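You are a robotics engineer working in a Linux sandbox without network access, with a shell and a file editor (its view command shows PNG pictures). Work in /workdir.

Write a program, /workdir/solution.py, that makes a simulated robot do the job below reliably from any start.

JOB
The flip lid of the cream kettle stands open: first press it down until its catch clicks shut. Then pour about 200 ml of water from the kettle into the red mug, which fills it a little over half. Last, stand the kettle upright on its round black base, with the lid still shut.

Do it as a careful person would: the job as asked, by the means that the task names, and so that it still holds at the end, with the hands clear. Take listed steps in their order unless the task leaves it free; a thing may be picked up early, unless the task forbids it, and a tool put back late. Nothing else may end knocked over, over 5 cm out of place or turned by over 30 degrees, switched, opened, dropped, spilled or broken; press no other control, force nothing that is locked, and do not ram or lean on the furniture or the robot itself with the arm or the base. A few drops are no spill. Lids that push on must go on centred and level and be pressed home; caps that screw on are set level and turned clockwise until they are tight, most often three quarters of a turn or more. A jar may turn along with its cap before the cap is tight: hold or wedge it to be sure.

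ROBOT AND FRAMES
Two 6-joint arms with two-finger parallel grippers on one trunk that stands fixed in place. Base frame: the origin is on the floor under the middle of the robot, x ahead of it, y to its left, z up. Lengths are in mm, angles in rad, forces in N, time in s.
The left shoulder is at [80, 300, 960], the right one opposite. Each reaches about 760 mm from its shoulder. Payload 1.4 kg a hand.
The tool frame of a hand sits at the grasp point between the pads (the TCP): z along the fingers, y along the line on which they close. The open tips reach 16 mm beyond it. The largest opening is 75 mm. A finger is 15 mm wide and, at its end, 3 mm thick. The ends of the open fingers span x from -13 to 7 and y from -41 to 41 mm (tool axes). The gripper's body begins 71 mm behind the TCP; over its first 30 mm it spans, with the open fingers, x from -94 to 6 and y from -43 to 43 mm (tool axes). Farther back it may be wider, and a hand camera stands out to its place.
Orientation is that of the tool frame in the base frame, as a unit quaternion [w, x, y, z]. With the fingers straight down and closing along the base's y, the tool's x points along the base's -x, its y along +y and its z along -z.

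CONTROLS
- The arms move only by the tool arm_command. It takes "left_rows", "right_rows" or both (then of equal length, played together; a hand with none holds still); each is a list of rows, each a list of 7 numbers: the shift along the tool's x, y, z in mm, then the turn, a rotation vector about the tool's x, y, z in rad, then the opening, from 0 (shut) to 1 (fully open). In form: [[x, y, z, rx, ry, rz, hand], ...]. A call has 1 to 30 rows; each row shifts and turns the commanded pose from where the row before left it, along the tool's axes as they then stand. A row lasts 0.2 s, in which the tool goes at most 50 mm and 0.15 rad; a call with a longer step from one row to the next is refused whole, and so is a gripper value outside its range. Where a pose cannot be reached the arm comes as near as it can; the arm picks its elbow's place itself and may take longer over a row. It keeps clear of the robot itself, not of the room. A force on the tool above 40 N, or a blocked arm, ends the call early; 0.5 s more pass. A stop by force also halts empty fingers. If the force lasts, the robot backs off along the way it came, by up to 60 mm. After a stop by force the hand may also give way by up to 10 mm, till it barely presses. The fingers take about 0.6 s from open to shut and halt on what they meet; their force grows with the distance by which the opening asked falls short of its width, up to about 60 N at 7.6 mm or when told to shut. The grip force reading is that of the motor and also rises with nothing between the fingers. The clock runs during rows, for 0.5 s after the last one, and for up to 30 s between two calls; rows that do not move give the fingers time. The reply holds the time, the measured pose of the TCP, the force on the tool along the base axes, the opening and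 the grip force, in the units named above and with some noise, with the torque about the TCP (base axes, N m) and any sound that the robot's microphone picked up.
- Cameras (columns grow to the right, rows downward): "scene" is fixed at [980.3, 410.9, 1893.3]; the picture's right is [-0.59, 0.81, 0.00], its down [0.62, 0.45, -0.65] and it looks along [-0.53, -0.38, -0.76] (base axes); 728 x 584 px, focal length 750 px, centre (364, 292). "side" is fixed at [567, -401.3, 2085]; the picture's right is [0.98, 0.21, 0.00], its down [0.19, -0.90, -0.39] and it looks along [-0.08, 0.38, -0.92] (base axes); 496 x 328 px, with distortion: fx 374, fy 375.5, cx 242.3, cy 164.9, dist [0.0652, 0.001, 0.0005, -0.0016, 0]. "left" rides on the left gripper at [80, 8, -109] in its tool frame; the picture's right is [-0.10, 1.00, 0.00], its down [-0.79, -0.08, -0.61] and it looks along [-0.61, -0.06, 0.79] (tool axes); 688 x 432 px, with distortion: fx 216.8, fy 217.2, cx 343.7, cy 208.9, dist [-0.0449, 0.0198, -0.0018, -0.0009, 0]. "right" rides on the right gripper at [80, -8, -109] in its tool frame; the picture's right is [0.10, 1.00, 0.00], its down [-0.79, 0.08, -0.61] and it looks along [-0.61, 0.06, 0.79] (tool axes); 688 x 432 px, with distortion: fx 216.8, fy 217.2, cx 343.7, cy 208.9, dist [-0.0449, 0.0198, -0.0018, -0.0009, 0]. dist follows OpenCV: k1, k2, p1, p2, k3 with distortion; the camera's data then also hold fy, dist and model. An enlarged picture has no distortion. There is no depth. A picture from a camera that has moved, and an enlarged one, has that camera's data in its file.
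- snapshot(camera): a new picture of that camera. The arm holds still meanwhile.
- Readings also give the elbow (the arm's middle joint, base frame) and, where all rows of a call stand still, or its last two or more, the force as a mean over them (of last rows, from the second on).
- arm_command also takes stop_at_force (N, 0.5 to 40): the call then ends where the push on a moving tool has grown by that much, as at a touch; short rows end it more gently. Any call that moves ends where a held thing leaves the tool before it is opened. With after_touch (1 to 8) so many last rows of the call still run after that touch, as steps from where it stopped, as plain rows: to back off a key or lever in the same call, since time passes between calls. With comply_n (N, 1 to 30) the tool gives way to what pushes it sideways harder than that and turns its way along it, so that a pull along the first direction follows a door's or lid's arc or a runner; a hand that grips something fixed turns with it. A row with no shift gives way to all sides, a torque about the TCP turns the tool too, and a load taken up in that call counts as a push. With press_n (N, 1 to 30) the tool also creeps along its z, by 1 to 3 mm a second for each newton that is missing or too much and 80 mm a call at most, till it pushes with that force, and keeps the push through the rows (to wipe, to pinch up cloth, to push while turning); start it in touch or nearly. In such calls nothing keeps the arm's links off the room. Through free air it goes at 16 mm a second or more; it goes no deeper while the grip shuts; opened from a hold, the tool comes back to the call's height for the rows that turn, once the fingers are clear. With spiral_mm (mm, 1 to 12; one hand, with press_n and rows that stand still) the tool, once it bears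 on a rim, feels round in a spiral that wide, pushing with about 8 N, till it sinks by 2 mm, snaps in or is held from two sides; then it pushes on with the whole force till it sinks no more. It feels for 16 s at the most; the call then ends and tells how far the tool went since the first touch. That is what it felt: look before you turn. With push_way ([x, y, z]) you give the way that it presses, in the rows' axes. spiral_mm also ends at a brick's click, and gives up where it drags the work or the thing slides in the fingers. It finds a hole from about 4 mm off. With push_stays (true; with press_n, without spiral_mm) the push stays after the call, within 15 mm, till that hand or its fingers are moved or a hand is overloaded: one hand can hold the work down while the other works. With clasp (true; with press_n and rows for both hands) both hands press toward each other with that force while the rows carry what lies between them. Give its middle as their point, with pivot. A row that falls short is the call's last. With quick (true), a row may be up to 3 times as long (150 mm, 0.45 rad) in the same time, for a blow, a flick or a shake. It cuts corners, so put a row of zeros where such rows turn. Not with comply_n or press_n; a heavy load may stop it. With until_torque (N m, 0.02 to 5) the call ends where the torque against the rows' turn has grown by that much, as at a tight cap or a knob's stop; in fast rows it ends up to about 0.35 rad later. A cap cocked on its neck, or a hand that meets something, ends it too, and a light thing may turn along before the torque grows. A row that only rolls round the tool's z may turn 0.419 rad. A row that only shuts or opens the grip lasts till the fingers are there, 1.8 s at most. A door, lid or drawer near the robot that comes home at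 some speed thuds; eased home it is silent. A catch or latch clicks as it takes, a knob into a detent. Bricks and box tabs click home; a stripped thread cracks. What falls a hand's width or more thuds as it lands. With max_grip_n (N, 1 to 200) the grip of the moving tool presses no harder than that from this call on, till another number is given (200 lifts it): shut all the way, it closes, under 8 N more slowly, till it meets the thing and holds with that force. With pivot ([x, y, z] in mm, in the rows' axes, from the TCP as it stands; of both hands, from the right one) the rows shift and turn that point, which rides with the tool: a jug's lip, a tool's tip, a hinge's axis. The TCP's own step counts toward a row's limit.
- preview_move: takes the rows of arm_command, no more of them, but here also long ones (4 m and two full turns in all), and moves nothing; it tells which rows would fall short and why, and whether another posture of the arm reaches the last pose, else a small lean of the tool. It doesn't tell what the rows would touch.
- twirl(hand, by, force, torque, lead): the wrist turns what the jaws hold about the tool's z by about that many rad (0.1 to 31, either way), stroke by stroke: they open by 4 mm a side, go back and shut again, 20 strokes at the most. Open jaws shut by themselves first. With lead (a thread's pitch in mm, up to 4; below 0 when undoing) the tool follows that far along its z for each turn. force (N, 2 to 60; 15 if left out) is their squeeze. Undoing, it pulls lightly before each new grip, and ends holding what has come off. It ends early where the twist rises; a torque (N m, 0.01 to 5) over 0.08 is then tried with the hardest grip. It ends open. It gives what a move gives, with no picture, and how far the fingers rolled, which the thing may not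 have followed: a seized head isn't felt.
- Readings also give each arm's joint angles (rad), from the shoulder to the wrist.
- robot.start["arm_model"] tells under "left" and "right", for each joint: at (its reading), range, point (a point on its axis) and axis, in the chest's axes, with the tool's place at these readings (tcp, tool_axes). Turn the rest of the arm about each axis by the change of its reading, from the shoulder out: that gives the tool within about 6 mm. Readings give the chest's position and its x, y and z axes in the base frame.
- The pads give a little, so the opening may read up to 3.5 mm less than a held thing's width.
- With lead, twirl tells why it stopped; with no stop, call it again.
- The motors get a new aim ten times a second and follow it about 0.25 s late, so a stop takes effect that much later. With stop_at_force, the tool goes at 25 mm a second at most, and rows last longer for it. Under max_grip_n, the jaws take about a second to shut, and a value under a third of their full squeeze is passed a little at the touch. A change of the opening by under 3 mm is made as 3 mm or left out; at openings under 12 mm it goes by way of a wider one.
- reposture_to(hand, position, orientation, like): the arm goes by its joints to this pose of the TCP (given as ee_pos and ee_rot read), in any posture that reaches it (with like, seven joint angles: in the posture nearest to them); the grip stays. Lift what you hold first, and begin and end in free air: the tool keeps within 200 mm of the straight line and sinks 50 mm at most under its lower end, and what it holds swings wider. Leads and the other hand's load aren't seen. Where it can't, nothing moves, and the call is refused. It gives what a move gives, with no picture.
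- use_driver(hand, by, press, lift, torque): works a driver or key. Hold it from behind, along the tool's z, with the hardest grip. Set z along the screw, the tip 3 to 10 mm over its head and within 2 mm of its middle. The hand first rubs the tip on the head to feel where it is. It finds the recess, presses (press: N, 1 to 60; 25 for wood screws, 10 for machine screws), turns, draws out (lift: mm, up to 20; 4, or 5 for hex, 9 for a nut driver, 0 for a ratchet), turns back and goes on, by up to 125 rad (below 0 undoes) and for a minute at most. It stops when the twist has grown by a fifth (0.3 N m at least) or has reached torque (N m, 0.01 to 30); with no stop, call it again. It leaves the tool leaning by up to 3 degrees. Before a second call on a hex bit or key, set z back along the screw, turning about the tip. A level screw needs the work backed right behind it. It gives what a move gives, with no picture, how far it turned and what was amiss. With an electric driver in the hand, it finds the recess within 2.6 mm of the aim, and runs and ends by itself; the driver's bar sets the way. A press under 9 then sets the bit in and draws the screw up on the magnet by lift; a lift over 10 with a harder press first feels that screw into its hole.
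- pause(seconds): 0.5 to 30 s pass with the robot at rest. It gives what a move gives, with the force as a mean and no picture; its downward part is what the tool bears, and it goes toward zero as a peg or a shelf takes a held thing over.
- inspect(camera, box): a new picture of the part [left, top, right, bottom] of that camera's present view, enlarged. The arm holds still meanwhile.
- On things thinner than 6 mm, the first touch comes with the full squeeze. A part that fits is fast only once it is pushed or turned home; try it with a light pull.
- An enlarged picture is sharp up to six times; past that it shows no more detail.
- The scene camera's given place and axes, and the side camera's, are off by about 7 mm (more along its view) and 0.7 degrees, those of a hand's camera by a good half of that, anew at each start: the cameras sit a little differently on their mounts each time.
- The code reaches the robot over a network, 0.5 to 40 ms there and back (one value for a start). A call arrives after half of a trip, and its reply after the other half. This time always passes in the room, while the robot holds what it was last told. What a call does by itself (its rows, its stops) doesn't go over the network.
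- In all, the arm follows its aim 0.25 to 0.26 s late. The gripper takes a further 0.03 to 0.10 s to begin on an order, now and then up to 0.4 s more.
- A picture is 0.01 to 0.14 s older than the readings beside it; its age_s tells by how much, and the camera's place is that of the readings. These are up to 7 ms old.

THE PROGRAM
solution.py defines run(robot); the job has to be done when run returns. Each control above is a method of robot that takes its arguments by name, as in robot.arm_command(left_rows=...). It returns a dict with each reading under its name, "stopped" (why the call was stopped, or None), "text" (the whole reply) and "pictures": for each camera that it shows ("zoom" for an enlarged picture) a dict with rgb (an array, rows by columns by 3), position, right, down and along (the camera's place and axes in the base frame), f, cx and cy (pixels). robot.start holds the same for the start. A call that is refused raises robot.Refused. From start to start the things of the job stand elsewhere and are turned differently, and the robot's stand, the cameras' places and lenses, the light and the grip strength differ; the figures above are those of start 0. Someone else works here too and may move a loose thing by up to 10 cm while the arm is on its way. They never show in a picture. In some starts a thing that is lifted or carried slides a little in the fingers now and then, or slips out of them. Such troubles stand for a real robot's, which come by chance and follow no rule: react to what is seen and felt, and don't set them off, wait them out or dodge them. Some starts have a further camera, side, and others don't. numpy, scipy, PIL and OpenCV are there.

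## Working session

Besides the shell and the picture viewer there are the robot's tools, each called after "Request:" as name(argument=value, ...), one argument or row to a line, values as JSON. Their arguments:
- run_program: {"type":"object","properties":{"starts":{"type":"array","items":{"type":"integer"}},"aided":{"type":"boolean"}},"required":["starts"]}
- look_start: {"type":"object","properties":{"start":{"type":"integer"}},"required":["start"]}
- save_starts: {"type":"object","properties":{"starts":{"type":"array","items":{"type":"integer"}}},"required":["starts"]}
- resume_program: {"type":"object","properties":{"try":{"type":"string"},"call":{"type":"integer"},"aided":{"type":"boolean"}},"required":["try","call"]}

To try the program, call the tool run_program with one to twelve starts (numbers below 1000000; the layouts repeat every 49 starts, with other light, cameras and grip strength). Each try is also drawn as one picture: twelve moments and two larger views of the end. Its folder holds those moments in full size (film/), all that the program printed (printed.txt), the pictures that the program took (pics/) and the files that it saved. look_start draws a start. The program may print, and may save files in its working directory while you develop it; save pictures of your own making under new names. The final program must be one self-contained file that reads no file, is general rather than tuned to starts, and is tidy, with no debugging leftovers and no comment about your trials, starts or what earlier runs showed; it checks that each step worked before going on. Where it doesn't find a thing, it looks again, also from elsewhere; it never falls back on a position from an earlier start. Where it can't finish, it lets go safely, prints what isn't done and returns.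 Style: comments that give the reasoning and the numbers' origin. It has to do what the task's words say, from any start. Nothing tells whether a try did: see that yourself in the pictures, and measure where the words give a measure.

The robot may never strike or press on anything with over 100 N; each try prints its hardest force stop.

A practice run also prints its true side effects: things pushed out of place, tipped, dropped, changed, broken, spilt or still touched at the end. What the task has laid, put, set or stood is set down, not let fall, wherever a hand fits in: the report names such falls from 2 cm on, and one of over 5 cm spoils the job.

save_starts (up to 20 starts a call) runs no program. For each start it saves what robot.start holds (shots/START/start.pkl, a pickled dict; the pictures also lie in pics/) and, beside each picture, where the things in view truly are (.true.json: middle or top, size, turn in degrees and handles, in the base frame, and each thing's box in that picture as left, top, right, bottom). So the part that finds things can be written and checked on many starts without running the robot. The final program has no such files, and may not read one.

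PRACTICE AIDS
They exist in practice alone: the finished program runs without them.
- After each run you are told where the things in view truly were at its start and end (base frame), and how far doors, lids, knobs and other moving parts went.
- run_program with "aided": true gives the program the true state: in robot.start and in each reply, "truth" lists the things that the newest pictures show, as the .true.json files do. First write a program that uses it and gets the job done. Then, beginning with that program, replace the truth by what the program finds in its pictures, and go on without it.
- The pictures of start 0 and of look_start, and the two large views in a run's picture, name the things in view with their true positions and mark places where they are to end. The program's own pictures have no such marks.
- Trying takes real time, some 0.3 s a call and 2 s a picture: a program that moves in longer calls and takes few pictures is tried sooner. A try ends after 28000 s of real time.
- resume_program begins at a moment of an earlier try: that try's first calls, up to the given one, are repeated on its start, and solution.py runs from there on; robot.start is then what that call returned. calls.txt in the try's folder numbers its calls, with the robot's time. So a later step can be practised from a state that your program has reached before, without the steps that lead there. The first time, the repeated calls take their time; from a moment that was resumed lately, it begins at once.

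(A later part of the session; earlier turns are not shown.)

```bash
cd /workdir && cat build.py && python build.py final && wc solution.py && awk 'length>100{print FILENAME": "FNR": "length}' solution.py; grep -n "dbg\|#D\|open(\|pickle\|truth" solution.py; sed -n 1,330p solution.py
```

```text
import sys,glob,re
src=''.join(open(f).read() for f in sorted(glob.glob('/workdir/src/[a-z]_*.py')))
if 'final' in sys.argv:
    src=''.join(l for l in src.splitlines(True) if not l.rstrip().endswith('#D'))
else:
    src+='\n\n'+open('/workdir/dev/dbg.py').read()+''.join(open(f).read() for f in sys.argv[1:])
open('/workdir/solution.py','w').write(src);compile(src,'solution.py','exec');print(len(src.splitlines()),'lines')
1800 lines
 1800 11683 91208 solution.py
"""Shut the kettle's lid, pour 200 ml into the red mug, and stand the kettle on its base.

The kettle, the mug and the base are found by laying their outlines on the pictures' edges. One
filter holds their poses together with the errors of the cameras and of the arms' soft joints, so
each look also tells where the hands truly are. The lid is swept shut till it clicks; the kettle is
turned by its knob till a hand can take the handle; it is tipped in small steps while a camera
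reads the level in the mug; and it is set into the base's dish, by the other hand if need be.
Lengths are in mm, angles in rad.
"""
from copy import copy
from itertools import product

import cv2
import numpy as np
from scipy.spatial.transform import Rotation

DEG = np.pi / 180
BENCH = 930.0  # height of the bench top


# ---------------------------------------------------------------- poses (4 x 4, mm)

def turn(vector):
    return Rotation.from_rotvec(vector).as_matrix()


def turn_of(matrix):
    return Rotation.from_matrix(matrix).as_rotvec()


def rx(a):
    c, s = np.cos(a), np.sin(a)
    return np.array([[1, 0, 0], [0, c, -s], [0, s, c]])


def ry(a):
    c, s = np.cos(a), np.sin(a)
    return np.array([[c, 0, s], [0, 1, 0], [-s, 0, c]])


def rz(a):
    c, s = np.cos(a), np.sin(a)
    return np.array([[c, -s, 0], [s, c, 0], [0, 0, 1]])


def pose(rotation=np.eye(3), at=(0, 0, 0)):
    result = np.eye(4)
    result[:3, :3], result[:3, 3] = rotation, at
    return result


def shift(x, y, z):
    return pose(at=(x, y, z))


def inverse(p):
    return pose(p[:3, :3].T, -p[:3, :3].T @ p[:3, 3])


def apply(p, points):
    return np.asarray(points, float) @ p[:3, :3].T + p[:3, 3]


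def norm(v):
    return np.linalg.norm(v, axis=-1)


def unit(v):
    return v / np.maximum(norm(v), 1e-9)[..., None]


def yaw_of(p):
    """Heading of a pose, taken from its y axis so that it also holds for a tipped kettle."""
    return np.arctan2(-p[0, 1], p[1, 1])


def standing(x, y, yaw=0.0, z=BENCH):
    return pose(rz(yaw), (x, y, z))


def raised(p, height):
    return shift(0, 0, height) @ p


def nudged(p, step):
    """A pose shifted by step[:3] and turned about its own origin by step[3:] (base axes)."""
    return pose(turn(step[3:]) @ p[:3, :3], p[:3, 3] + step[:3])


def step_between(a, b):
    return np.r_[b[:3, 3] - a[:3, 3], turn_of(b[:3, :3] @ a[:3, :3].T)]


def frame_along(direction):
    """Three unit rows, the last along the direction."""
    z = unit(direction)
    x = unit(np.cross(z, [0.1, 0.2, 1]))
    return np.array([x, np.cross(z, x), z])


# ---------------------------------------------------------------- the arms
# Link lengths and ranges are those of the robot's arm_model. The joints are, in order:
# swing, shoulder, elbow, wrist pitch, wrist yaw, roll.

HUB = {"left": np.array([60.0, 300, 960]), "right": np.array([60.0, -300, 960])}
OTHER = {"left": "right", "right": "left"}
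LOW = np.array([-2.0, -1.536, 0.3, -1.536, -1.536, -2.059])  # the elbow is straight at 0.24
HIGH = np.array([2.0, 2.059, 3.054, 1.536, 1.536, 2.059])
STIFFNESS = np.array([80.0, 80, 80, 10, 10, 10])  # N m per rad: a load bends each joint by this
UP = np.array([0.0, 0, 1])


def chain(hand, q):
    """Tool poses, joint points and joint axes for any array of joint vectors."""
    q = np.moveaxis(np.asarray(q, float), -1, 0)[..., None]
    out = np.cos(q[0]) * [1, 0, 0] + np.sin(q[0]) * [0, 1, 0]
    side = np.cos(q[0]) * [0, 1, 0] - np.sin(q[0]) * [1, 0, 0]

    def pitched(angle):
        return out * np.cos(angle) - UP * np.sin(angle), out * np.sin(angle) + UP * np.cos(angle)

    shoulder = HUB[hand] + 20 * out
    elbow = shoulder + 264 * pitched(q[1])[1]
    ahead, above = pitched(q[1] + q[2] - np.pi / 2)
    wrist = elbow + 245 * ahead + 60 * above
    ahead, above = pitched(q[1] + q[2] + q[3] - np.pi / 2)
    cross = wrist + 73.9 * ahead
    z = ahead * np.cos(q[4]) + side * np.sin(q[4])
    level = side * np.cos(q[4]) - ahead * np.sin(q[4])
    y = level * np.cos(q[5]) + above * np.sin(q[5])
    x = level * np.sin(q[5]) - above * np.cos(q[5])
    tool = np.zeros(x.shape[:-1] + (4, 4))
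    tool[..., :3, :] = np.stack([x, y, z, cross + 43.7 * x + 166.5 * z], -1)
    tool[..., 3, 3] = 1
    points = np.stack([HUB[hand] + 0 * out, shoulder, elbow, wrist, cross, cross], -2)
    return tool, points, np.stack([UP + 0 * out, side, side, side, above, z], -2)


def tool_at(hand, q):
    return chain(hand, q)[0]


def joints_for(hand, tool):
    """Joint vectors for any array of tool poses, with NaN where the arm is too short."""
    x, y, z, tcp = np.moveaxis(np.asarray(tool)[..., :3, :], -1, 0)
    cross = tcp - 43.7 * x - 166.5 * z - HUB[hand]
    swing = np.arctan2(cross[..., 1], cross[..., 0])
    out = unit(cross * [1, 1, 0])
    pitch = np.arctan2(-z[..., 2], (z * out).sum(-1))
    yaw = np.arcsin(np.clip((z * np.cross(UP, out)).sum(-1), -1, 1))
    above = out * np.sin(pitch)[..., None] + UP * np.cos(pitch)[..., None]
    roll = np.arctan2((y * above).sum(-1), -(x * above).sum(-1))
    far = norm(cross[..., :2]) - 20 - 73.9 * np.cos(pitch)
    high = cross[..., 2] + 73.9 * np.sin(pitch)
    upper, fore = 264, np.hypot(245, 60)
    cosine = (far ** 2 + high ** 2 - upper ** 2 - fore ** 2) / (2 * upper * fore)
    bend = np.arccos(np.where(np.abs(cosine) <= 1, cosine, np.nan))
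    shoulder = np.arctan2(far, high) - np.arctan2(fore * np.sin(bend), upper + fore * cosine)
    elbow = bend + np.arctan2(60, 245)
    return np.stack([swing, shoulder, elbow, pitch - shoulder - elbow + np.pi / 2, yaw, roll], -1)


def slack(q):
    """How far (rad) the tightest joint is from its limit; negative where out of reach.

    A nearly straight elbow has little length left to give: 120 mm of that count as 1 rad."""
    spare = 516 * (1 - np.cos((q[..., 2] - 0.24) / 2)) / 120
    return np.nan_to_num(np.minimum(np.minimum(q - LOW, HIGH - q).min(-1), spare), nan=-9)


def sag(hand, q, point, weight):
    """The angles by which a weight (N) that hangs at a point bends the joints."""
    _, points, axes = chain(hand, q)
    levers = (np.asarray(point)[..., None, :] - points) / 1000
    return (axes * np.cross(levers, -weight * UP)).sum(-1) / STIFFNESS


def aim(heading, pitch, roll=0.0):
    """Tool axes with the fingers along a heading, pitched down; unrolled, the camera is below."""
    return rz(heading) @ ry(pitch) @ rx(roll) @ np.array([[0, 0, 1.0], [0, 1, 0], [-1, 0, 0]])


def camera_mount(hand):
    """The hand camera's right, down and view axes and its place, in the tool frame."""
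    s = 1 if hand == "left" else -1
    along = unit(np.array([-0.61, -0.061 * s, 0.79]))
    right = unit(np.array([-0.1 * s, 1, 0]))
    return pose(np.column_stack([right, np.cross(along, right), along]), (80, 8 * s, -109))


def in_picture(points):
    """For points in a hand camera's frame: whether they lie in the half that the fingers leave."""
    x, y, z = np.moveaxis(points, -1, 0)
    return (np.abs(x) < 1.4 * z) & (y > -0.85 * z) & (y < np.abs(x) - 0.25 * z)


# Balls (x, y, z, radius; tool frame) that cover one shut finger, and the rest of the hand.
FINGER = np.array([[0, 2, 8, 10], [-10, 5, -14, 17], [-12, 10, -45, 22], [-45, 10, -45, 20],
                   [-76, 12, -62, 20]], float)
PALM = np.array([[-20, 22, -86, 28], [-20, -22, -86, 28], [-68, 22, -86, 28], [-68, -22, -86, 28],
                 [-44, 0, -125, 33], [-44, 0, -166, 42], [15, 0, -114, 14], [48, 0, -114, 14],
                 [87, 0, -110, 18]], float)
FINGERS, CAMERA = slice(0, 2 * len(FINGER)), 2 * len(FINGER) + len(PALM) - 1


def arm_balls(hand, q, opening):
    """Centres and radii of the balls round the fingers, the hand and the links."""
    tool, points, axes = chain(hand, q)
    finger = FINGER + [0, 37.5 * opening, 0, 0]
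    own = np.vstack([finger, finger * [1, -1, 1, 1], PALM])
    centres = own[:, :3] @ np.swapaxes(tool[..., :3, :3], -1, -2) + tool[..., None, :3, 3]
    shoulder, elbow, wrist, cross = (points[..., [i], :] for i in (1, 2, 3, 4))
    motor = cross + 50 * axes[..., [4], :]  # that of the wrist's yaw stands out by 85 mm
    t = np.linspace(0, 1, 6)[:, None]
    links = [motor, wrist + t * (elbow - wrist), elbow + t[1:] * (shoulder - elbow)]
    return np.concatenate([centres] + links, -2), np.r_[own[:, 3], np.full(12, 48.0)]


# ---------------------------------------------------------------- the things' shapes
# Each shape is a list of four-cornered faces with a paint each; the sizes are the things' own,
# measured along their outlines. Origins are at the middle of the foot, and x points to the handle.

SCENERY, BLACK, STEEL, CREAM, RED, WHITE = range(6)
BRIGHTNESS = np.array([2, 0, 1, 3, 0, 3])  # only the order counts

LID_OPEN = 82 * DEG
HINGE = np.array([61.5, 0, 199])
KNOB = np.array([-14.5, 0, 222])
LIP = np.array([-78.0, 0, 196])
BAR = np.array([125.0, 0, 100])  # where the handle's upright bar is held
MUG_HEIGHT, MUG_BORE, MUG_FLOOR = 95.0, 35.5, 10.5
SEAT = 16.0  # the floor of the base's dish above the bench


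def skin(rings, paints):
    """Faces between successive rings of points."""
    a, b = np.asarray(rings[:-1]), np.asarray(rings[1:])
    faces = np.stack([a, np.roll(a, -1, 1), np.roll(b, -1, 1), b], 2)
    return faces.reshape(-1, 4, 3), np.repeat(np.broadcast_to(paints, len(a)), a.shape[1])


def lathe(profile, angles=np.arange(48) * 7.5 * DEG):
    return np.array([np.c_[r * np.cos(angles), r * np.sin(angles), z + 0 * angles]
                     for r, z in profile])


def tube(path, thick, wide, paint):
    """A handle: an oval section along a path in the x-z plane, with its corners rounded."""
    path = np.asarray(path, float)
    for _ in range(2):
        cuts = np.stack([3 * path[:-1] + path[1:], path[:-1] + 3 * path[1:]], 1) / 4
        path = np.vstack([path[:1], cuts.reshape(-1, 2), path[-1:]])
    c, s = np.cos(np.arange(12) * 30 * DEG), np.sin(np.arange(12) * 30 * DEG)
    return skin([np.c_[x + thick * dz * c, wide * s, z - thick * dx * c]
                 for (x, z), (dx, dz) in zip(path, unit(np.gradient(path, axis=0)))], paint)


def joined(*parts):
    return tuple(np.concatenate(column) for column in zip(*parts))


def lid_pose(angle):
    return pose(ry(angle), HINGE) @ shift(*-HINGE)


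def kettle_shape(lid):
    heights = [28, 36.6, 60, 80, 100, 115, 130, 146, 165, 175, 185, 193.4]
    radii = np.interp(heights, [28, 75, 125, 175, 193.4], [78, 74, 67.9, 62.6, 59.2])
    profile = [(0, 0), (74, 0), (75, 17.3), (78.4, 17.8), *zip(radii, heights),
               (55, 195), (52, 196), (58, 170), (62, 130), (67, 90), (72, 50), (0, 50)]
    # The faces are spaced so that four of them make up the dark level gauge.
    angles = np.interp(np.arange(72), [0, 36, 50, 54, 72], [0, 180, 247.7, 267.3, 360])
    rings = lathe(profile, angles * DEG)
    spout = np.exp(-((angles - 180) / 17.5) ** 2) * np.clip((rings[..., 2] - 158) / 38, 0, 1) ** 1.5
    rings += 18 * spout[..., None] * unit(rings * [1, 1, 0])
    faces, paints = skin(rings, [BLACK] * 2 + [CREAM] * 13 + [STEEL] * 7)
    paints.reshape(-1, 72)[5:11, 50:54] = BLACK
    handle = tube([(74, 37), (124, 50.7), (125.8, 88), (122.8, 151), (113, 183), (60, 179)],
                  10.6, 10.6, BLACK)
    cover = lathe([(0, 193.3), (53, 193.3), (53, 198.3), (57.5, 198.3), (57.5, 201), (40, 201.5),
                   (20, 202), (0, 202)])
    cover[..., 0] = np.maximum(cover[..., 0] - 1, -42.5)  # it is cut straight at the spout
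    knob = lathe([(5, 201), (5, 218.4), (9.7, 218.4), (11.7, 221), (11.7, 223), (8.7, 226),
                  (0, 226)], np.arange(16) * 22.5 * DEG) + KNOB * [1, 1, 0]
    switch = np.array([[(x, w, 25.5), (x, -w, 25.5), (x, -w, 21.2), (x, w, 21.2)]
                       for x, w in ((77, 5), (102, 5), (102, 12.3), (125, 12.3), (125, 0))])
    return joined((faces, paints), handle, skin(switch @ rz(-60 * DEG).T, BLACK),
                  *(skin(apply(lid_pose(lid), part), BLACK) for part in (cover, knob)))


def mug_shape():
    body = lathe([(0, 0), (33.5, 0), (36.5, 4), (39, 16), (39, 40), (39, 65), (38.8, 93.5),
                  (38, 95), (MUG_BORE, 94), (MUG_BORE, 65), (MUG_BORE, 35), (MUG_BORE, MUG_FLOOR),
                  (0, MUG_FLOOR)])
    handle = tube([(39, 25), (57, 29), (71, 47), (71, 70.7), (57, 84.7), (39, 82.7)], 4.4, 7.4, RED)
    return joined(skin(body, [RED] * 6 + [WHITE] * 6), handle)


def base_shape():
    return skin(lathe([(89.5, 0), (89.5, 20), (86.5, 25), (79, 22), (78, SEAT), (40, SEAT),
                       (0, SEAT)]), BLACK)


def fingers_shape(width):
    """The two fingers in the tool frame, from their sections: z, least x, least y, greatest y."""
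    sections = [(-60, -93, 2.4, 26.9), (-42, -64, 2.4, 23.3), (-28, -46, 2.4, 17.3),
                (-16, -33, 1.3, 12.1), (-6, -23, 0.5, 9), (2, -16, 0.5, 7.3), (10, -10, 0.7, 6),
                (16, -5, 0.9, 3.4)]
    return joined(*(skin([[(x, side * (width / 2 + y), z)
                           for x, y in ((x0, y0), (4, y0), (4, y1), (x0, y1))[::side]]
                          for z, x0, y0, y1 in sections], BLACK) for side in (1, -1)))


# ---------------------------------------------------------------- finding a shape in a picture

class View:
    """A picture, with its camera where the robot believes it to be."""

    def __init__(self, picture):
        self.eye = np.array(picture["position"], float)
        u, _, v = np.linalg.svd(np.array([picture[k] for k in ("right", "down", "along")], float))
        self.axes = u @ v
        self.f = np.array([picture["f"], picture.get("fy", picture["f"])])
        self.centre = np.array([picture["cx"], picture["cy"]])
        self.distortion = picture.get("dist")
        self.size = np.array(picture["rgb"].shape[1::-1])
        # Ratios of intensities hardly change with the light, so all tests are on logarithms.
        rgb = cv2.GaussianBlur(picture["rgb"].astype(np.float32), (0, 0), 0.8) + 20
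        self.layers = np.log(np.dstack([rgb.mean(2), (rgb[..., 0] / rgb[..., 1]) ** 0.8,
                                        rgb[..., 2] / rgb[..., 0]]))
```

```bash
cd /workdir && sed -n 330,640p solution.py
```

```text
                                        rgb[..., 2] / rgb[..., 0]]))

    def project(self, points):
        local = (points - self.eye) @ self.axes.T
        xy = local[..., :2] / np.maximum(local[..., 2:], 1)
        if self.distortion is not None:
            k1, k2, p1, p2 = self.distortion[:4]
            x, y = xy[..., 0], xy[..., 1]
            r = np.minimum(x * x + y * y, 4)
            xy = xy * (1 + k1 * r + k2 * r * r)[..., None] + np.stack(
                [2 * p1 * x * y + p2 * (r + 2 * x * x), p1 * (r + 2 * y * y) + 2 * p2 * x * y], -1)
        return xy * self.f + self.centre

    def sample(self, points):
        """Brightness, redness and blueness at rows of points; NaN outside the picture."""
        uv = np.clip(self.project(points) - 0.5, -9, 9999).astype(np.float32)
        return cv2.remap(self.layers, uv[..., 0], uv[..., 1], cv2.INTER_LINEAR,
                         borderValue=(np.nan,) * 3)

    def grain(self, point):
        """The size of a pixel at a point, in mm."""
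        return norm(point - self.eye) / self.f[0]


def outline(shape, eye, spacing):
    """Points on the borders between paints as seen from the eye, found by painting the shape.

    Gives the points, their outward normals across the view, and for each the signs by which
    brightness and redness should fall from inside to outside."""
    faces, paints = shape
    middles = faces.mean(1)
    normals = np.cross(faces[:, 2] - faces[:, 0], faces[:, 3] - faces[:, 1])
    order = np.argsort(-norm(middles - eye))
    order = order[((eye - middles) * normals).sum(1)[order] > 0]
    ahead = (middles.min(0) + middles.max(0)) / 2 - eye
    axes, f = frame_along(ahead), norm(ahead) / 0.4  # 0.4 mm to a pixel
    local = (faces - eye) @ axes.T
    uv = f * local[..., :2] / np.maximum(local[..., 2:], 20)
    corner = np.maximum(uv.min((0, 1)), -900) - 8
    size = (np.minimum(uv.max((0, 1)), 900) - corner + 8).astype(int)
    face_at = np.full(size[::-1], -1, np.int32)
    corners = np.round((uv - corner) * 16).astype(np.int32)
    for i in order:
        cv2.fillConvexPoly(face_at, corners[i], int(i), shift=4)
    paint, depth = np.r_[paints, SCENERY], np.r_[local[..., 2].mean(1), np.inf]
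    painted, found = paint.astype(np.uint8)[face_at], []
    for own in np.unique(paints):
        mask = (painted == own).astype(np.uint8)
        for border in cv2.findContours(mask, cv2.RETR_LIST, cv2.CHAIN_APPROX_NONE)[0]:
            border, every = border[:, 0], int(spacing / 0.4)
            out = unit((np.roll(border, -5, 0) - np.roll(border, 5, 0))[::every, ::-1] * [-1.0, 1])
            border = border[::every]
            near = np.round(border + np.array([-5, -2, 4, 7])[:, None, None] * out).astype(int)
            near = np.clip(near, 0, size - 1)
            deep, inner, outer, far = face_at[near[..., 1], near[..., 0]]
            other = paint[outer]
            clean = ((paint[deep] == own) & (paint[inner] == own) & (paint[far] == other)
                     & ((other == SCENERY) | (other > own)))
            rays = np.c_[(border + corner) / f, np.ones(len(border))]
            face = np.where(depth[inner] <= depth[outer], inner, outer)
            plane, ends = normals[face] @ axes.T, local[face]
            hit = (plane * ends[:, 0]).sum(1) / np.minimum((plane * rays).sum(1), -1e-9)
            hit = hit.clip(ends[..., 2].min(1), ends[..., 2].max(1))
            points = eye + (rays * hit[:, None]) @ axes
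            across = unit(np.cross(np.cross(rays, np.c_[out, np.zeros(len(out))]), rays)) @ axes
            redder = float(own == RED) - (other == RED)
            brighter = np.sign(BRIGHTNESS[own] - BRIGHTNESS[other]) * (redder == 0)
            found.append(np.c_[points, across, brighter, redder, 0 * redder][clean])
    return np.split(np.vstack(found), 3, axis=1)


def outline_at(view, shape, at, spacing):
    points, normals, signs = outline(shape, apply(inverse(at), view.eye), spacing)
    return apply(at, points), normals @ at[:3, :3].T, signs


def contrast(view, points, normals, signs, width):
    """From -1 to 1 for each point: whether the picture has the expected edge about there."""
    fall = view.sample(points - width * normals) - view.sample(points + width * normals)
    return np.nan_to_num(np.tanh((fall * signs).sum(-1) / 0.4))


def nearest_edges(view, points, normals, signs, reach, step):
    """How far out the expected edge lies from each point, and how clear it is (NaN: unseen)."""
    offsets = np.arange(-reach - 2 * step, reach + 2.01 * step, step)
    line = view.sample(points[:, None] + offsets[:, None] * normals[:, None])
    line = (line * signs[:, None]).sum(2)
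    fall, offsets = np.nan_to_num(line[:, :-2] - line[:, 2:]), offsets[2:-2]
    before, here, after = fall[:, :-2], fall[:, 1:-1], fall[:, 2:]
    merit = (here >= before) * (here > after) * np.tanh(here / 0.25)
    merit *= np.exp(-0.8 * (offsets / reach) ** 2)
    best = np.arange(len(points)), merit.argmax(1)
    a, b, c = before[best], here[best], after[best]
    peak = np.clip((a - c) / 2 / np.minimum(a - 2 * b + c, -1e-6), -1, 1)  # of a parabola
    clear = np.where(np.isnan(line).any(1), np.nan, np.tanh(b / 0.15) * (merit[best] > 0.1))
    return offsets[best[1]] + step * peak, clear


def slopes_of(points, normals, at):
    """How the outline's points move outward for each part of a step of the pose."""
    return np.c_[normals, np.cross(points - at[:3, 3], normals)]


def shown_outline(view, shape, at, visible):
    """A coarse outline without the points that are hidden or outside the picture."""
    parts = outline_at(view, shape, at, 8)
    shown = visible(parts[0]) & ~np.isnan(view.sample(parts[0][None])[0, :, 0])
    return [part[shown] for part in parts]


def draw_into_place(view, shape, expected, spread, visible):
    """The best matching of some thousand random poses, drawn ever closer round the best so far."""
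    chance, root = np.random.default_rng(0), np.linalg.cholesky(spread)
    at, best = expected, np.zeros((1, 6))
    for scatter, width in ((1.3, 5), (0.8, 4), (0.4, 3), (0.2, 2.5)):
        points, normals, signs = shown_outline(view, shape, at, visible)
        if len(points) < 10:
            break
        draws = np.resize(best, (1500, 6)) + chance.normal(0, scatter, (1500, 6))
        steps = (draws - best[0])[:, None] @ root.T
        moved = points + steps[..., :3] + np.cross(steps[..., 3:], points - at[:3, 3])
        score = contrast(view, moved, normals, signs, width).mean(1) - 0.002 * norm(draws) ** 2
        best = draws[np.argsort(-score)[:25]]
        at = nudged(expected, root @ best[0])
    return at


def fit(view, shape, expected, spread, visible):
    """Lay a shape's outline on the picture's edges, from an expected pose and its covariance.

    Gives the pose, its new covariance, which points of the outline (4 mm apart) show in the
    picture, and the share of those that lie on an edge."""
    points, normals, _ = shown_outline(view, shape, expected, visible)
    if len(points) < 10:
        return expected, spread, np.zeros(1, bool), 0.0
    slopes = slopes_of(points, normals, expected)
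    doubt = np.sqrt(np.percentile(((slopes @ spread) * slopes).sum(1), 80))
    at = draw_into_place(view, shape, expected, spread, visible) if doubt > 2.5 else expected
    grain, prior = view.grain(points.mean(0)), np.linalg.inv(spread)
    noise = np.hypot(0.5, 0.5 * grain)  # of one edge point: the shape's error and half a pixel
    for reach in (14, 11, 9, 7, 5, 3.5, 3)[0 if doubt > 6 else 3:]:
        reach = max(reach, 2 * grain)
        points, normals, signs = outline_at(view, shape, at, 4)
        stride = max(reach / 10, 0.8 * grain)
        offset, clear = nearest_edges(view, points, normals, signs, reach, stride)
        shown = visible(points) & ~np.isnan(clear)
        clear, slopes = np.where(shown, clear, 0), slopes_of(points, normals, at)
        step, back = np.zeros(6), step_between(at, expected)
        for _ in range(6):
            miss = offset - slopes @ step
            # Neighbouring points err together, so four of them count as one.
            weight = clear / (1 + (4 * miss / reach) ** 2) / (4 * max(noise, reach / 6) ** 2)
            after = np.linalg.inv(prior + slopes.T @ (slopes * weight[:, None]))
            step = after @ (slopes.T @ (weight * offset) + prior @ back)
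        at = nudged(at, step)
    hits = (clear > 0.3) & (np.abs(miss) < 2 * noise)
    return at, after, shown, hits.sum() / max(shown.sum(), 1)


def search_bench(view, shape, visible, onto, middles):
    """The three likeliest poses of a shape that stands within 145 mm of one of the middles.

    onto is the pose that takes the true bench to where it appears to this camera."""
    def matches(x, y, yaw, shifts, spacing, width, counts):
        at = onto @ standing(x, y, yaw)
        points, normals, signs = outline_at(view, shape, at, spacing)
        moved = points + (shifts @ onto[:3, :2].T)[:, None]
        return (contrast(view, moved, normals, signs, width) * counts(points)).sum(1)

    square = np.mgrid[-144:145:8.0, -144:145:8.0].reshape(2, -1).T
    spots = np.vstack([square + middle for middle in middles])
    score = np.concatenate([np.max([matches(*middle, yaw, square, 14, 7, lambda points: 1)
                                    for yaw in np.arange(8) * 45 * DEG], 0) for middle in middles])
    around, found = np.mgrid[-20:21:4.0, -20:21:4.0].reshape(2, -1).T, []
    for _ in range(5):
        spot = spots[score.argmax()]
        score[norm(spots - spot) < 40] = -np.inf
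        for yaw in np.arange(30) * 12 * DEG:
            match = matches(*spot, yaw, around, 8, 4, visible)
            found.append((match.max(), standing(*spot + around[match.argmax()], yaw)))
    return [at for _, at in sorted(found, key=lambda entry: -entry[0])[:3]]


# ---------------------------------------------------------------- the water in the mug

DEPTHS = np.arange(4, 80, 0.5)  # over the mug's floor
ML_PER_MM = np.pi * MUG_BORE ** 2 / 1000


def rows_at(*volumes):
    return np.searchsorted(DEPTHS * ML_PER_MM, volumes)


def far_wall(mug, eye):
    """Rows of points, one for each of DEPTHS, on the inner wall that faces the eye, and which of
    them show through the mug's mouth."""
    eye = apply(inverse(mug), eye)
    wall = lathe([(MUG_BORE, MUG_FLOOR + depth) for depth in DEPTHS],
                 np.arctan2(-eye[1], -eye[0]) + np.linspace(-60, 60, 25) * DEG)
    mouth = wall + (eye - wall) * (MUG_HEIGHT - wall[..., 2:]) / (eye[2] - wall[..., 2:])
    return apply(mug, wall), norm(mouth[..., :2]) < MUG_BORE - 2


def water_in(view, wall, shown):
    """The water in ml; 0 where its edge doesn't show.

    Its edge is the highest step to a bluer colour, 0.1 to 0.2 high where the dry wall has 0.02;
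    a lamp's glare on the water makes others below it. A median along the wall leaves out the
    stream and the spout."""
    blue = np.ma.masked_invalid(np.where(shown, view.sample(wall)[..., 2], np.nan))
    fall = blue[:-6] - blue[6:]
    step = np.ma.median(fall, axis=1).filled(0) * (fall.count(1) >= 7)
    edges = np.flatnonzero(step >= max(0.04, 0.3 * step.max()))
    if not len(edges):
        return 0.0
    step[:max(edges[-1] - 10, 0)] = 0
    return ML_PER_MM * DEPTHS[3:-3][step > step.max() / 2].mean()


# ---------------------------------------------------------------- clearances

def can_gap(points, radius, height):
    """Signed distance from an upright can that stands on the origin."""
    out = np.hypot(points[..., 0], points[..., 1]) - radius
    up = np.abs(points[..., 2] - height / 2) - height / 2
    return np.hypot(np.maximum(out, 0), np.maximum(up, 0)) + np.minimum(np.maximum(out, up), 0)


def balls_gap(points, balls):
    return (norm(points[..., None, :] - balls[:, :3]) - balls[:, 3]).min(-1)


# The kettle's handle, spout and switch, and its lid when shut, as balls in the kettle's frame.
KETTLE_BALLS = np.array([[90, 0, 41, 13], [113, 0, 52, 13], [123, 0, 72, 13], [125, 0, 92, 13],
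                         [124, 0, 112, 13], [123, 0, 132, 13], [121, 0, 152, 13], [112, 0, 172, 13],
                         [88, 0, 181, 15], [-66, 0, 188, 13], [56, -97, 23, 18]], float)
LID_BALLS = np.array([[-14.5, 0, 219, 13], [30, 0, 196, 26], [3, 36, 196, 24], [3, -36, 196, 24],
                      [-24, 20, 196, 20], [-24, -20, 196, 20]], float)


def kettle_gap(points, lid=0.0):
    body = can_gap(points, np.interp(points[..., 2], (28, 196), (79, 60)), 202)
    parts = LID_BALLS if lid else LID_BALLS[:1]
    parts = np.c_[apply(lid_pose(lid), parts[:, :3]), parts[:, 3]]
    return np.minimum(body, balls_gap(points, np.vstack([KETTLE_BALLS, parts])))


def mug_gap(points):
    handle = np.array([[50, 0, 57, 29.0]])
    return np.minimum(can_gap(points, 40, MUG_HEIGHT), balls_gap(points, handle))


# ---------------------------------------------------------------- what the robot believes

THINGS = ("kettle", "mug", "base")
FIXED = ("scene", "side")

# Standard deviations of what the robot doesn't know about itself. The cameras' follow from the
# robot's description (7 mm and 0.7 degrees in all, more along the view; a good half on a hand).
# Its 2 to 6 degrees at the fingers are split into a lasting offset and a play that changes with
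# the posture.
ERRORS = {**{camera: [4, 4, 9] + [0.5 * DEG] * 3 for camera in FIXED},
          **{hand: [2.2, 2.2, 5] + [0.3 * DEG] * 3 for hand in HUB},
          **{hand + " offset": np.array([1.4, 1.5, 1.5, 2.2, 2.4, 3]) * DEG for hand in HUB},
          **{hand + " play": np.array([0.2, 0.3, 0.3, 0.4, 0.4, 0.5]) * DEG for hand in HUB}}
DROOP = np.array([0, -1.3, 1.1, 0.3, 0, 0]) * DEG  # the mean of the joints' offsets
BLOCK = {name: slice(6 * i, 6 * i + 6) for i, name in enumerate((*ERRORS, *THINGS))}
CELLS = np.mgrid[240:901:10.0, -700:701:10.0, BENCH:BENCH + 1].T[0]  # the bench in 10 mm squares


class World:
    """A Kalman filter over the cameras' and the joints' errors and the poses of the things."""

    def __init__(self, start):
        self.x = np.zeros(6 * len(BLOCK))
        self.spread = np.zeros((len(self.x),) * 2)
        for name, deviations in ERRORS.items():
            self.loosen(name, deviations)
        self.at, self.joints, self.width = {}, {}, {}
        self.read(start)
        self.first = {camera: View(picture) for camera, picture in start["pictures"].items()}
        # A fixed camera's place is kept in the base frame, a hand camera's in its tool frame.
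        self.place = {camera: pose(view.axes.T, view.eye) for camera, view in self.first.items()}
        for hand in HUB:
            self.place[hand] = inverse(tool_at(hand, self.joints[hand])) @ self.place[hand]
            self.x[BLOCK[hand + " offset"]] = DROOP
        self.shapes = {"mug": mug_shape(), "base": base_shape()}
        self.set_lid(LID_OPEN)
        self.bare = np.zeros(CELLS.shape[:2])  # for each square: the looks for, less those against

    def set_lid(self, angle):
        self.lid, self.shapes["kettle"] = angle, kettle_shape(angle)

    def read(self, reply):
        for hand, sign in (("left", 1), ("right", -1)):
            a = reply[hand + "_joint angles"]
            q = np.array([-sign * a[0], a[1], a[3], a[4], sign * (a[5] - np.pi / 2), -sign * a[6]])
            # The play of one posture says less about another the farther they are apart.
            kept, play = np.exp(-norm(q - self.joints.get(hand, q)) / 1.5), BLOCK[hand + " play"]
            self.x[play] *= kept
            self.spread[play] *= kept
            self.spread[:, play] *= kept
            self.loosen(hand + " play", np.sqrt(1 - kept ** 2) * ERRORS[hand + " play"])
            self.joints[hand], self.width[hand] = q, reply[hand + "_grip_width"]

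    def loosen(self, name, deviations):
        self.spread[BLOCK[name], BLOCK[name]] += np.diag(np.square(deviations))

    def stand(self, name, at, doubt=25.0):
        """Take it that a thing stands about there: upright, unless it is perched on the base."""
        away = np.array([np.inf, 0, 0])
```

```bash
cd /workdir && sed -n 640,1010p solution.py; python -m pyflakes solution.py 2>&1 | head
```

```text
        away = np.array([np.inf, 0, 0])
        if name == "kettle" and "base" in self.at:
            away = (at - self.at["base"])[:3, 3] * [1, 1, 0]
        apart = norm(away)
        self.at[name] = standing(*at[:2, 3], yaw_of(at), BENCH + SEAT * (apart < 150))
        if 95 < apart < 150:  # one side is on the 25 mm rim, the other on the bench
            lean = np.cross(UP, unit(away)) * 25 / (apart - 13)
            self.at[name][:3, :3] = turn(lean) @ self.at[name][:3, :3]
        self.spread[BLOCK[name]] = self.spread[:, BLOCK[name]] = 0
        rise, turning = 8 if 8 < apart < 150 else 1, doubt * (name != "base")
        self.loosen(name, [doubt, doubt, rise, *np.array([rise, rise, turning]) * 0.3 * DEG])

    def supposing(self, joints=(), **poses):
        """A copy of the world, with some arms and things elsewhere."""
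        other = copy(self)
        other.at, other.joints = dict(self.at, **poses), dict(self.joints, **dict(joints))
        return other

    def offset(self, hand, x=None):
        """True joint angles less the read ones."""
        x = self.x if x is None else x
        return x[BLOCK[hand + " offset"]] + x[BLOCK[hand + " play"]]

    def tool(self, hand, x=None):
        return tool_at(hand, self.joints[hand] + self.offset(hand, x))

    def balls(self, hand):
        return arm_balls(hand, self.joints[hand] + self.offset(hand), self.width[hand] / 75)

    def camera(self, name, x):
        """Where a camera truly is."""
        error = x[BLOCK[name]]
        place = self.place[name] @ pose(turn(error[3:]), error[:3])
        return self.tool(name, x) @ place if name in HUB else place

    def given(self, camera):
        """Where the robot says that a camera is."""
        mount = tool_at(camera, self.joints[camera]) if camera in HUB else np.eye(4)
        return mount @ self.place[camera]

    def onto(self, camera, x=None):
        """The pose that takes a true place to where it appears in this camera's pictures."""
        return self.given(camera) @ inverse(self.camera(camera, self.x if x is None else x))

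    def slopes(self, posed):
        """How a pose that is a function of the state changes with each part of it."""
        now, slopes = posed(self.x), np.zeros((6, len(self.x)))
        for i in np.flatnonzero(np.diag(self.spread)):
            x = self.x.copy()
            x[i] += 1e-4
            slopes[:, i] = step_between(now, posed(x)) / 1e-4
        return slopes

    def ride(self, hand, grip, doubt=1.2):
        """The held kettle has gone along with the hand's camera, and shares its errors."""
        self.at["kettle"] = self.tool(hand) @ inverse(grip)
        seen = inverse(self.camera(hand, self.x)) @ self.at["kettle"]
        rows = np.eye(len(self.x))
        rows[BLOCK["kettle"]] = self.slopes(lambda x: self.camera(hand, x) @ seen)
        self.spread = rows @ self.spread @ rows.T
        self.loosen("kettle", np.repeat([doubt, doubt * 0.5 * DEG], 3))

    def unhidden(self, eye, points, name, margin=2):
        """Which points of a thing neither an arm nor another thing hides from the eye."""
        back = unit(eye - points)
        free = np.ones(len(points), bool)
        for hand in HUB:
            centres, radii = self.balls(hand)
            if norm(centres[CAMERA] - eye) < 40:  # its own camera: only the gripper is in front
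                centres, radii = centres[:CAMERA - 2], radii[:CAMERA - 2]
            to = centres - points[:, None]
            along = np.clip((to * back[:, None]).sum(2), 0, norm(eye - points)[:, None])
            free &= (norm(to - along[..., None] * back[:, None]) > radii + margin).all(1)
        reach = np.minimum(np.arange(5, 520, 12.0), norm(eye - points)[:, None])
        rays = points[:, None] + reach[..., None] * back[:, None]
        for other in {"kettle", "mug"} & set(self.at) - {name}:
            free &= self.gap(other, rays).min(1) > margin
        return free

    def visible(self, camera, view, name):
        back = inverse(self.onto(camera))
        return lambda points: self.unhidden(apply(back, view.eye), apply(back, points), name)

    def gap(self, name, points):
        local = apply(inverse(self.at[name]), points)
        if name == "kettle":
            return kettle_gap(local, self.lid)
        return mug_gap(local) if name == "mug" else can_gap(local, 90, 25)

    def match(self, view, shape, appears, visible):
        """Fit a shape whose apparent pose is a function of the state.

        Gives what fit() tells of the outline, the surprise (chi squared) and the new state."""
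        expected, slopes = appears(self.x), self.slopes(appears)
        # What no number of edge points averages out: 0.6 mm, 0.3 degrees, and along the view the
        # depth that a third of a pixel on the shape's size would feign.
        ahead, size = expected[:3, 3] - view.eye, np.ptp(shape[0], axis=(0, 1)).mean() / 2
        deep = ahead * np.hypot(0.3, view.grain(expected[:3, 3]) / 3) / size
        spread = slopes @ self.spread @ slopes.T + np.diag(np.repeat([0.6, 0.3 * DEG], 3) ** 2)
        spread[:3, :3] += np.outer(deep, deep)
        at, after, shown, quality = fit(view, shape, expected, spread, visible)
        step, gain = step_between(expected, at), self.spread @ slopes.T @ np.linalg.inv(spread)
        state = self.x + gain @ step, self.spread - gain @ (spread - after) @ gain.T
        return shown, quality, step @ np.linalg.solve(spread, step), state

    def match_thing(self, camera, view, name):
        return self.match(view, self.shapes[name],
                          lambda x: self.onto(camera, x) @ nudged(self.at[name], x[BLOCK[name]]),
                          self.visible(camera, view, name))

    def adopt(self, state):
        self.x, self.spread = state[0], (state[1] + state[1].T) / 2
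        for name in self.at:
            self.at[name] = nudged(self.at[name], self.x[BLOCK[name]])
            self.x[BLOCK[name]] = 0

    def see_fingers(self, hand, view):
        """The open fingers show how the camera sits on the hand."""
        back = inverse(tool_at(hand, self.joints[hand]))
        _, quality, surprise, state = self.match(
            view, fingers_shape(self.width[hand]),
            lambda x: self.onto(hand, x) @ self.tool(hand, x),
            lambda points: (apply(back, points)[:, [0, 2]] > -40).all(1))
        if quality > 0.55 and surprise < 20:
            self.adopt(state)

    def see(self, camera, view, name):
        """Whether a thing is where it is believed to be; None if this picture can't tell."""
        shown, quality, surprise, state = self.match_thing(camera, view, name)
        if shown.sum() < 45:  # under 180 mm of outline
            return None
        if quality < 0.5 or surprise > 30:
            return False
        self.adopt(state)
        return True

    def best_guess(self, views, name, guesses, suppose, least=0.58, will_do=np.inf):
        """Fit a thing from each guess that suppose() takes up, in one picture after the other.

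        False if none has the least quality. One that will do ends the search."""
        before = best = self.at, self.x, self.spread
        most = 0
        for guess in guesses:
            self.at, self.x, self.spread = map(copy, before)
            suppose(guess)
            shown, hits = np.zeros(0, bool), 0
            for camera, view in views.items():
                more, quality, _, state = self.match_thing(camera, view, name)
                shown, hits = np.r_[shown, more], hits + quality * more.sum()
                if quality > 0.4:
                    self.adopt(state)
            quality = hits / max(shown.sum(), 1)
            merit, enough = quality ** 2 * shown.mean(), shown.mean() > 0.35 or shown.sum() > 100
            if enough and quality > least and merit > most:
                most, best = merit, (self.at, self.x, self.spread)
                if quality > will_do:
                    break
        self.at, self.x, self.spread = best
        return most > 0

    def refit(self, camera, view, name):
        """Fit a standing thing afresh, in case it was nudged or an earlier fit misled about it
        or about the arm that carries the camera."""
        def doubt(at):
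            self.stand(name, at, 12)
            if camera in HUB:
                self.loosen(camera + " offset", ERRORS[camera + " offset"] / 2)

        return self.best_guess({camera: view}, name, [self.at[name]], doubt)

    def search(self, camera, view, name, everywhere):
        """Look for a standing thing round its last place, or all over the bench."""
        middles = list(product((425, 715), (-435, -145, 145, 435)))
        if name in self.at and not everywhere:
            middles = [self.at[name][:2, 3]]
        guesses = search_bench(view, self.shapes[name], self.visible(camera, view, name),
                               self.onto(camera), middles)
        # A hand's camera looks level into the room, whose many edges fit anything by chance.
        return self.best_guess({camera: view}, name, guesses, lambda at: self.stand(name, at),
                               0.68 if camera in HUB else 0.58)

    def search_hand(self, views, hold, grip):
        """Look for a kettle that has slid in the fingers. It goes down its bar and outward along
        the finger's sloping back, and swings in under the hand."""
        (hand, side), outward = hold, unit(grip[:3, 2] * [1, 1, 0])
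        grips = [pose(turn(side * swing * DEG * np.array([1, 0, 1])),
                      BAR + slide * (UP - 0.45 * outward)) @ shift(*-BAR) @ grip
                 for swing in (6, 15, -3, 26, 37) for slide in (8, 24, 40, -8)]
        return self.best_guess(views, "kettle", grips, lambda g: self.ride(hand, g, 6), 0.58, 0.72)

    def lid_stands(self, camera, view):
        """Whether the picture has edges where the open lid would stand out above the kettle."""
        at = self.onto(camera) @ self.at["kettle"]
        points, normals, signs = outline_at(view, kettle_shape(LID_OPEN), at, 4)
        high = apply(inverse(at), points)[:, 2] > 225  # above the shut lid's knob
        high &= self.visible(camera, view, "kettle")(points)
        offset, clear = nearest_edges(view, points, normals, signs, 6, 1.2)
        hits = ((clear > 0.6) & (np.abs(offset) < 2))[high & ~np.isnan(clear)]
        return hits.sum() > max(0.45 * len(hits), 15)

    def see_bench(self, camera, view):
        """Note which squares have the colour that the bench has round the things."""
        colours = view.sample(apply(self.onto(camera), CELLS))
        steep = unit(view.eye - CELLS)[..., 2] > 0.4
        index = np.flatnonzero(steep & ~np.isnan(colours[..., 0]))
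        cells, colours = CELLS.reshape(-1, 3)[index], colours.reshape(-1, 3)[index]
        apart = np.min([self.gap(name, cells) for name in self.at], 0)
        shown = self.unhidden(view.eye, cells, None, 15) & (apart > 15)
        if (shown & (apart < 100)).sum() > 150:
            change = colours - np.median(colours[shown & (apart < 100)], 0)
            odd = (change > [0.5, 0.12, 0.17]) | (change < [-0.8, -0.12, -0.17])  # shadows pass
            self.bare.flat[index] += shown * np.where(odd.any(1), -1, 1)
        self.bare[self.gap("kettle", CELLS) < 15] = 9

    def litter_near(self, points, radius):
        """How many squares round each point are taken; twenty unseen ones count as one."""
        disc = cv2.getStructuringElement(cv2.MORPH_ELLIPSE, (2 * round(radius / 10) + 1,) * 2)
        counts = cv2.filter2D((self.bare < 0) + (self.bare == 0) / 20, -1, disc.astype(float))
        i = np.round((np.nan_to_num(points[..., :2]) - CELLS[0, 0, :2]) / 10).astype(int)
        i = i.clip(0, np.array(counts.shape[::-1]) - 1)
        return counts[i[..., 1], i[..., 0]]


# ---------------------------------------------------------------- moving the arms

class Setback(Exception):
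    """A step went wrong and has to be begun again; the message says why."""


PARKED = np.array([0, -0.5, 1.3, 1.0, 0, 0])  # drawn back, with the hand 380 mm over the bench
ROW = np.array([48, 0.145])  # mm and rad: just within what one row may do
MOST_ROWS = 30


def timed(hand, path, paces=1.0):
    """A path of joint vectors, closely spaced, and how many rows it takes to each of them."""
    path = np.asarray(path)
    fine = np.vstack([np.linspace(a, b, 12, endpoint=False) for a, b in zip(path, path[1:])]
                     + [path[-1]])
    tools = tool_at(hand, fine)
    turns = turn_of(np.swapaxes(tools[:-1, :3, :3], 1, 2) @ tools[1:, :3, :3])
    rows = (np.c_[norm(np.diff(tools[:, :3, 3], axis=0)), norm(turns)] / ROW).max(1)
    rows = rows / np.repeat(np.broadcast_to(paces, len(path) - 1), 12) + 1e-6
    return fine, np.r_[0, np.cumsum(rows)]


class Arms:
    """Plans and plays moves. All joint vectors here are the motors' angles."""

    def __init__(self, robot, world):
        self.robot, self.world = robot, world
        self.command = dict(world.joints)
        self.opening = dict.fromkeys(HUB, 1.0)
        self.clicked = False
        self.chance = np.random.default_rng(1)

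    def hear(self, reply):
        self.clicked |= "click" in reply["text"]
        return reply

    def pause(self, seconds):
        self.world.read(self.hear(self.robot.pause(seconds=seconds)))

    def play(self, hand, path, paces=1.0, opening=None):
        """Move the command along a path; False if the robot stopped or fell short."""
        if opening is not None:
            self.opening[hand] = opening
        fine, rows = timed(hand, [self.command[hand], *path], paces)
        marks = np.linspace(0, rows[-1], int(np.ceil(rows[-1])) + 1)
        tools = tool_at(hand, np.transpose([np.interp(marks, rows, q) for q in fine.T]))
        steps = [inverse(a) @ b for a, b in zip(tools, tools[1:])]
        rows = [np.r_[s[:3, 3], turn_of(s[:3, :3]), self.opening[hand]].tolist() for s in steps]
        for first in range(0, len(rows), MOST_ROWS):
            resting = self.world.joints[OTHER[hand]]
            reply = self.robot.arm_command(**{hand + "_rows": rows[first:first + MOST_ROWS]})
            self.world.read(self.hear(reply))
            if reply["stopped"] or "reach" in reply["text"]:
                self.command[hand] = self.world.joints[hand]  # the robot now aims at where it is
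                if reply["stopped"]:  # with the other arm too, which then sinks under a load
                    self.command[OTHER[hand]] = resting
                return False
        self.command[hand] = fine[-1]
        return True

    def check_command(self, hand, likely):
        """Rows are relative, and no reading tells the command. Friction explains 3 degrees between
        it and the likely one; more means that track of it was lost in a stop."""
        if np.abs(likely - self.command[hand]).max() > 4.5 * DEG:
            self.command[hand] = likely

    def grip(self, hand, opening):
        return self.play(hand, [self.command[hand]], opening=opening)

    def reach(self, hand, tools):
        return joints_for(hand, tools) - self.world.offset(hand)

    def tool(self, hand, q):
        return tool_at(hand, q + self.world.offset(hand))

    def glide(self, hand, tools, pace=0.5, opening=None):
        """Through some poses of the tool that lie close together."""
        path = self.reach(hand, np.array(tools))
        if slack(path).min() < 0:
            return False
        return self.play(hand, path, pace, opening)

    def settle(self, hand, tool, within=2.5):
        """Friction holds the joints up to two degrees off their command: aim beyond by as much."""
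        goal = self.reach(hand, tool)
        for _ in range(4):
            miss = step_between(self.world.tool(hand), tool)
            if norm(miss[:3]) < within and norm(miss[3:]) < 1.5 * DEG:
                return True
            aimed = np.clip(self.command[hand] + goal - self.world.joints[hand], LOW, HIGH)
            if np.isnan(aimed).any() or not self.play(hand, [aimed], 0.5):
                return False
        return norm(step_between(self.world.tool(hand), tool)[:3]) < 3 * within

    def floor(self, points):
        """The height to keep above: 35 mm for small things, more away from the job's corner."""
        apart = np.min([norm(points[..., :2] - at[:2, 3]) for at in self.world.at.values()]
                       + [np.full(points.shape[:-1], 450)], 0)
        return BENCH + 35 + np.clip(np.minimum(apart - 280, points[..., 0] - 330), 0, None)

    def balls(self, hand, q, opening):
        return arm_balls(hand, q + self.world.offset(hand), opening)

    def clearances(self, hand, q, opening, names=THINGS):
        """The least distance of the arm from the things and the other arm, and from the bench."""
        centres, radii = self.balls(hand, q, opening)
        other = np.column_stack(self.world.balls(OTHER[hand]))[::2]
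        gaps = [self.world.gap(name, centres) for name in names if name in self.world.at]
        gaps = np.min([balls_gap(centres, other) - 20, *gaps], 0) - radii
        above = (centres[..., 2] - self.floor(centres) - radii)[..., :-3]  # not the shoulder
        return np.nan_to_num(np.stack([gaps.min(-1), above.min(-1) + 20], -1), nan=-999)

    def room(self, hand, q, opening, names=THINGS):
        return self.clearances(hand, q, opening, names).min(-1)

    def go(self, hand, goal, opening=None):
        """Travel by the shortest of some random routes that keeps 30 mm from everything."""
        start, best = self.world.joints[hand], (-np.inf, None)
        self.check_command(hand, start)
        wide = max(self.opening[hand], opening or 0)
        ends = self.clearances(hand, np.array([start, goal]), wide)
        t = np.linspace(0, 1, 13)[1:, None]
        for spread in (0, 0.15, 0.3, 0.3, 0.45, 0.45, 0.6, 0.6):
            count = 50 if spread else 1
            vias = start + np.sort(self.chance.random((count, 2, 1)), 1) * (goal - start)
            drawn_back = self.chance.random((count, 2, 1)) * min(1, 3 * spread)
            vias += (PARKED - vias) * drawn_back * [0, 1, 1, 1, 0, 0]
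            vias = np.clip(vias + self.chance.normal(0, spread, vias.shape), LOW + 0.1, HIGH - 0.1)
            routes = np.insert(np.tile([start, goal], (count, 1, 1)), [1, 1], vias, axis=1)
            q = routes[:, :-1, None] + t * np.diff(routes, axis=1)[:, :, None]
            q = q.reshape(count, -1, 6)
            gone = np.cumsum(norm(np.diff(q, axis=1, prepend=routes[:, :1])), 1)[..., None]
            # Near an end that is itself closer than that, the distance only has to grow: by
            # 40 mm a radian from the things, by 150 from the bench, which a hand may start below.
            need = np.minimum(ends[0] + [40, 150] * gone, ends[1] + 40 * (gone[:, -1:] - gone)) - 3
            short = (self.clearances(hand, q, wide) - need.clip(max=30)).min((1, 2)).clip(max=0)
            merit = short - gone[:, -1, 0]
            if merit.max() > best[0]:
                best = merit.max(), routes[merit.argmax(), 1:], short[merit.argmax()]
            if best[2] == 0:
                break
        return best[2] > -12 and self.play(hand, best[1], 0.8, opening)


# ---------------------------------------------------------------- the job
# The wrists are too soft to hold the kettle out in front of the fingers. So the handle's bar is
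# taken from the side, with one finger through the loop: the kettle then hangs beside the wrist,
python3.13: No module named pyflakes
```

```bash
cd /workdir && cp solution.py dev/final_053.py && md5sum solution.py
```

```text
d73996473b6c7e649069031f553b4a36  solution.py
```

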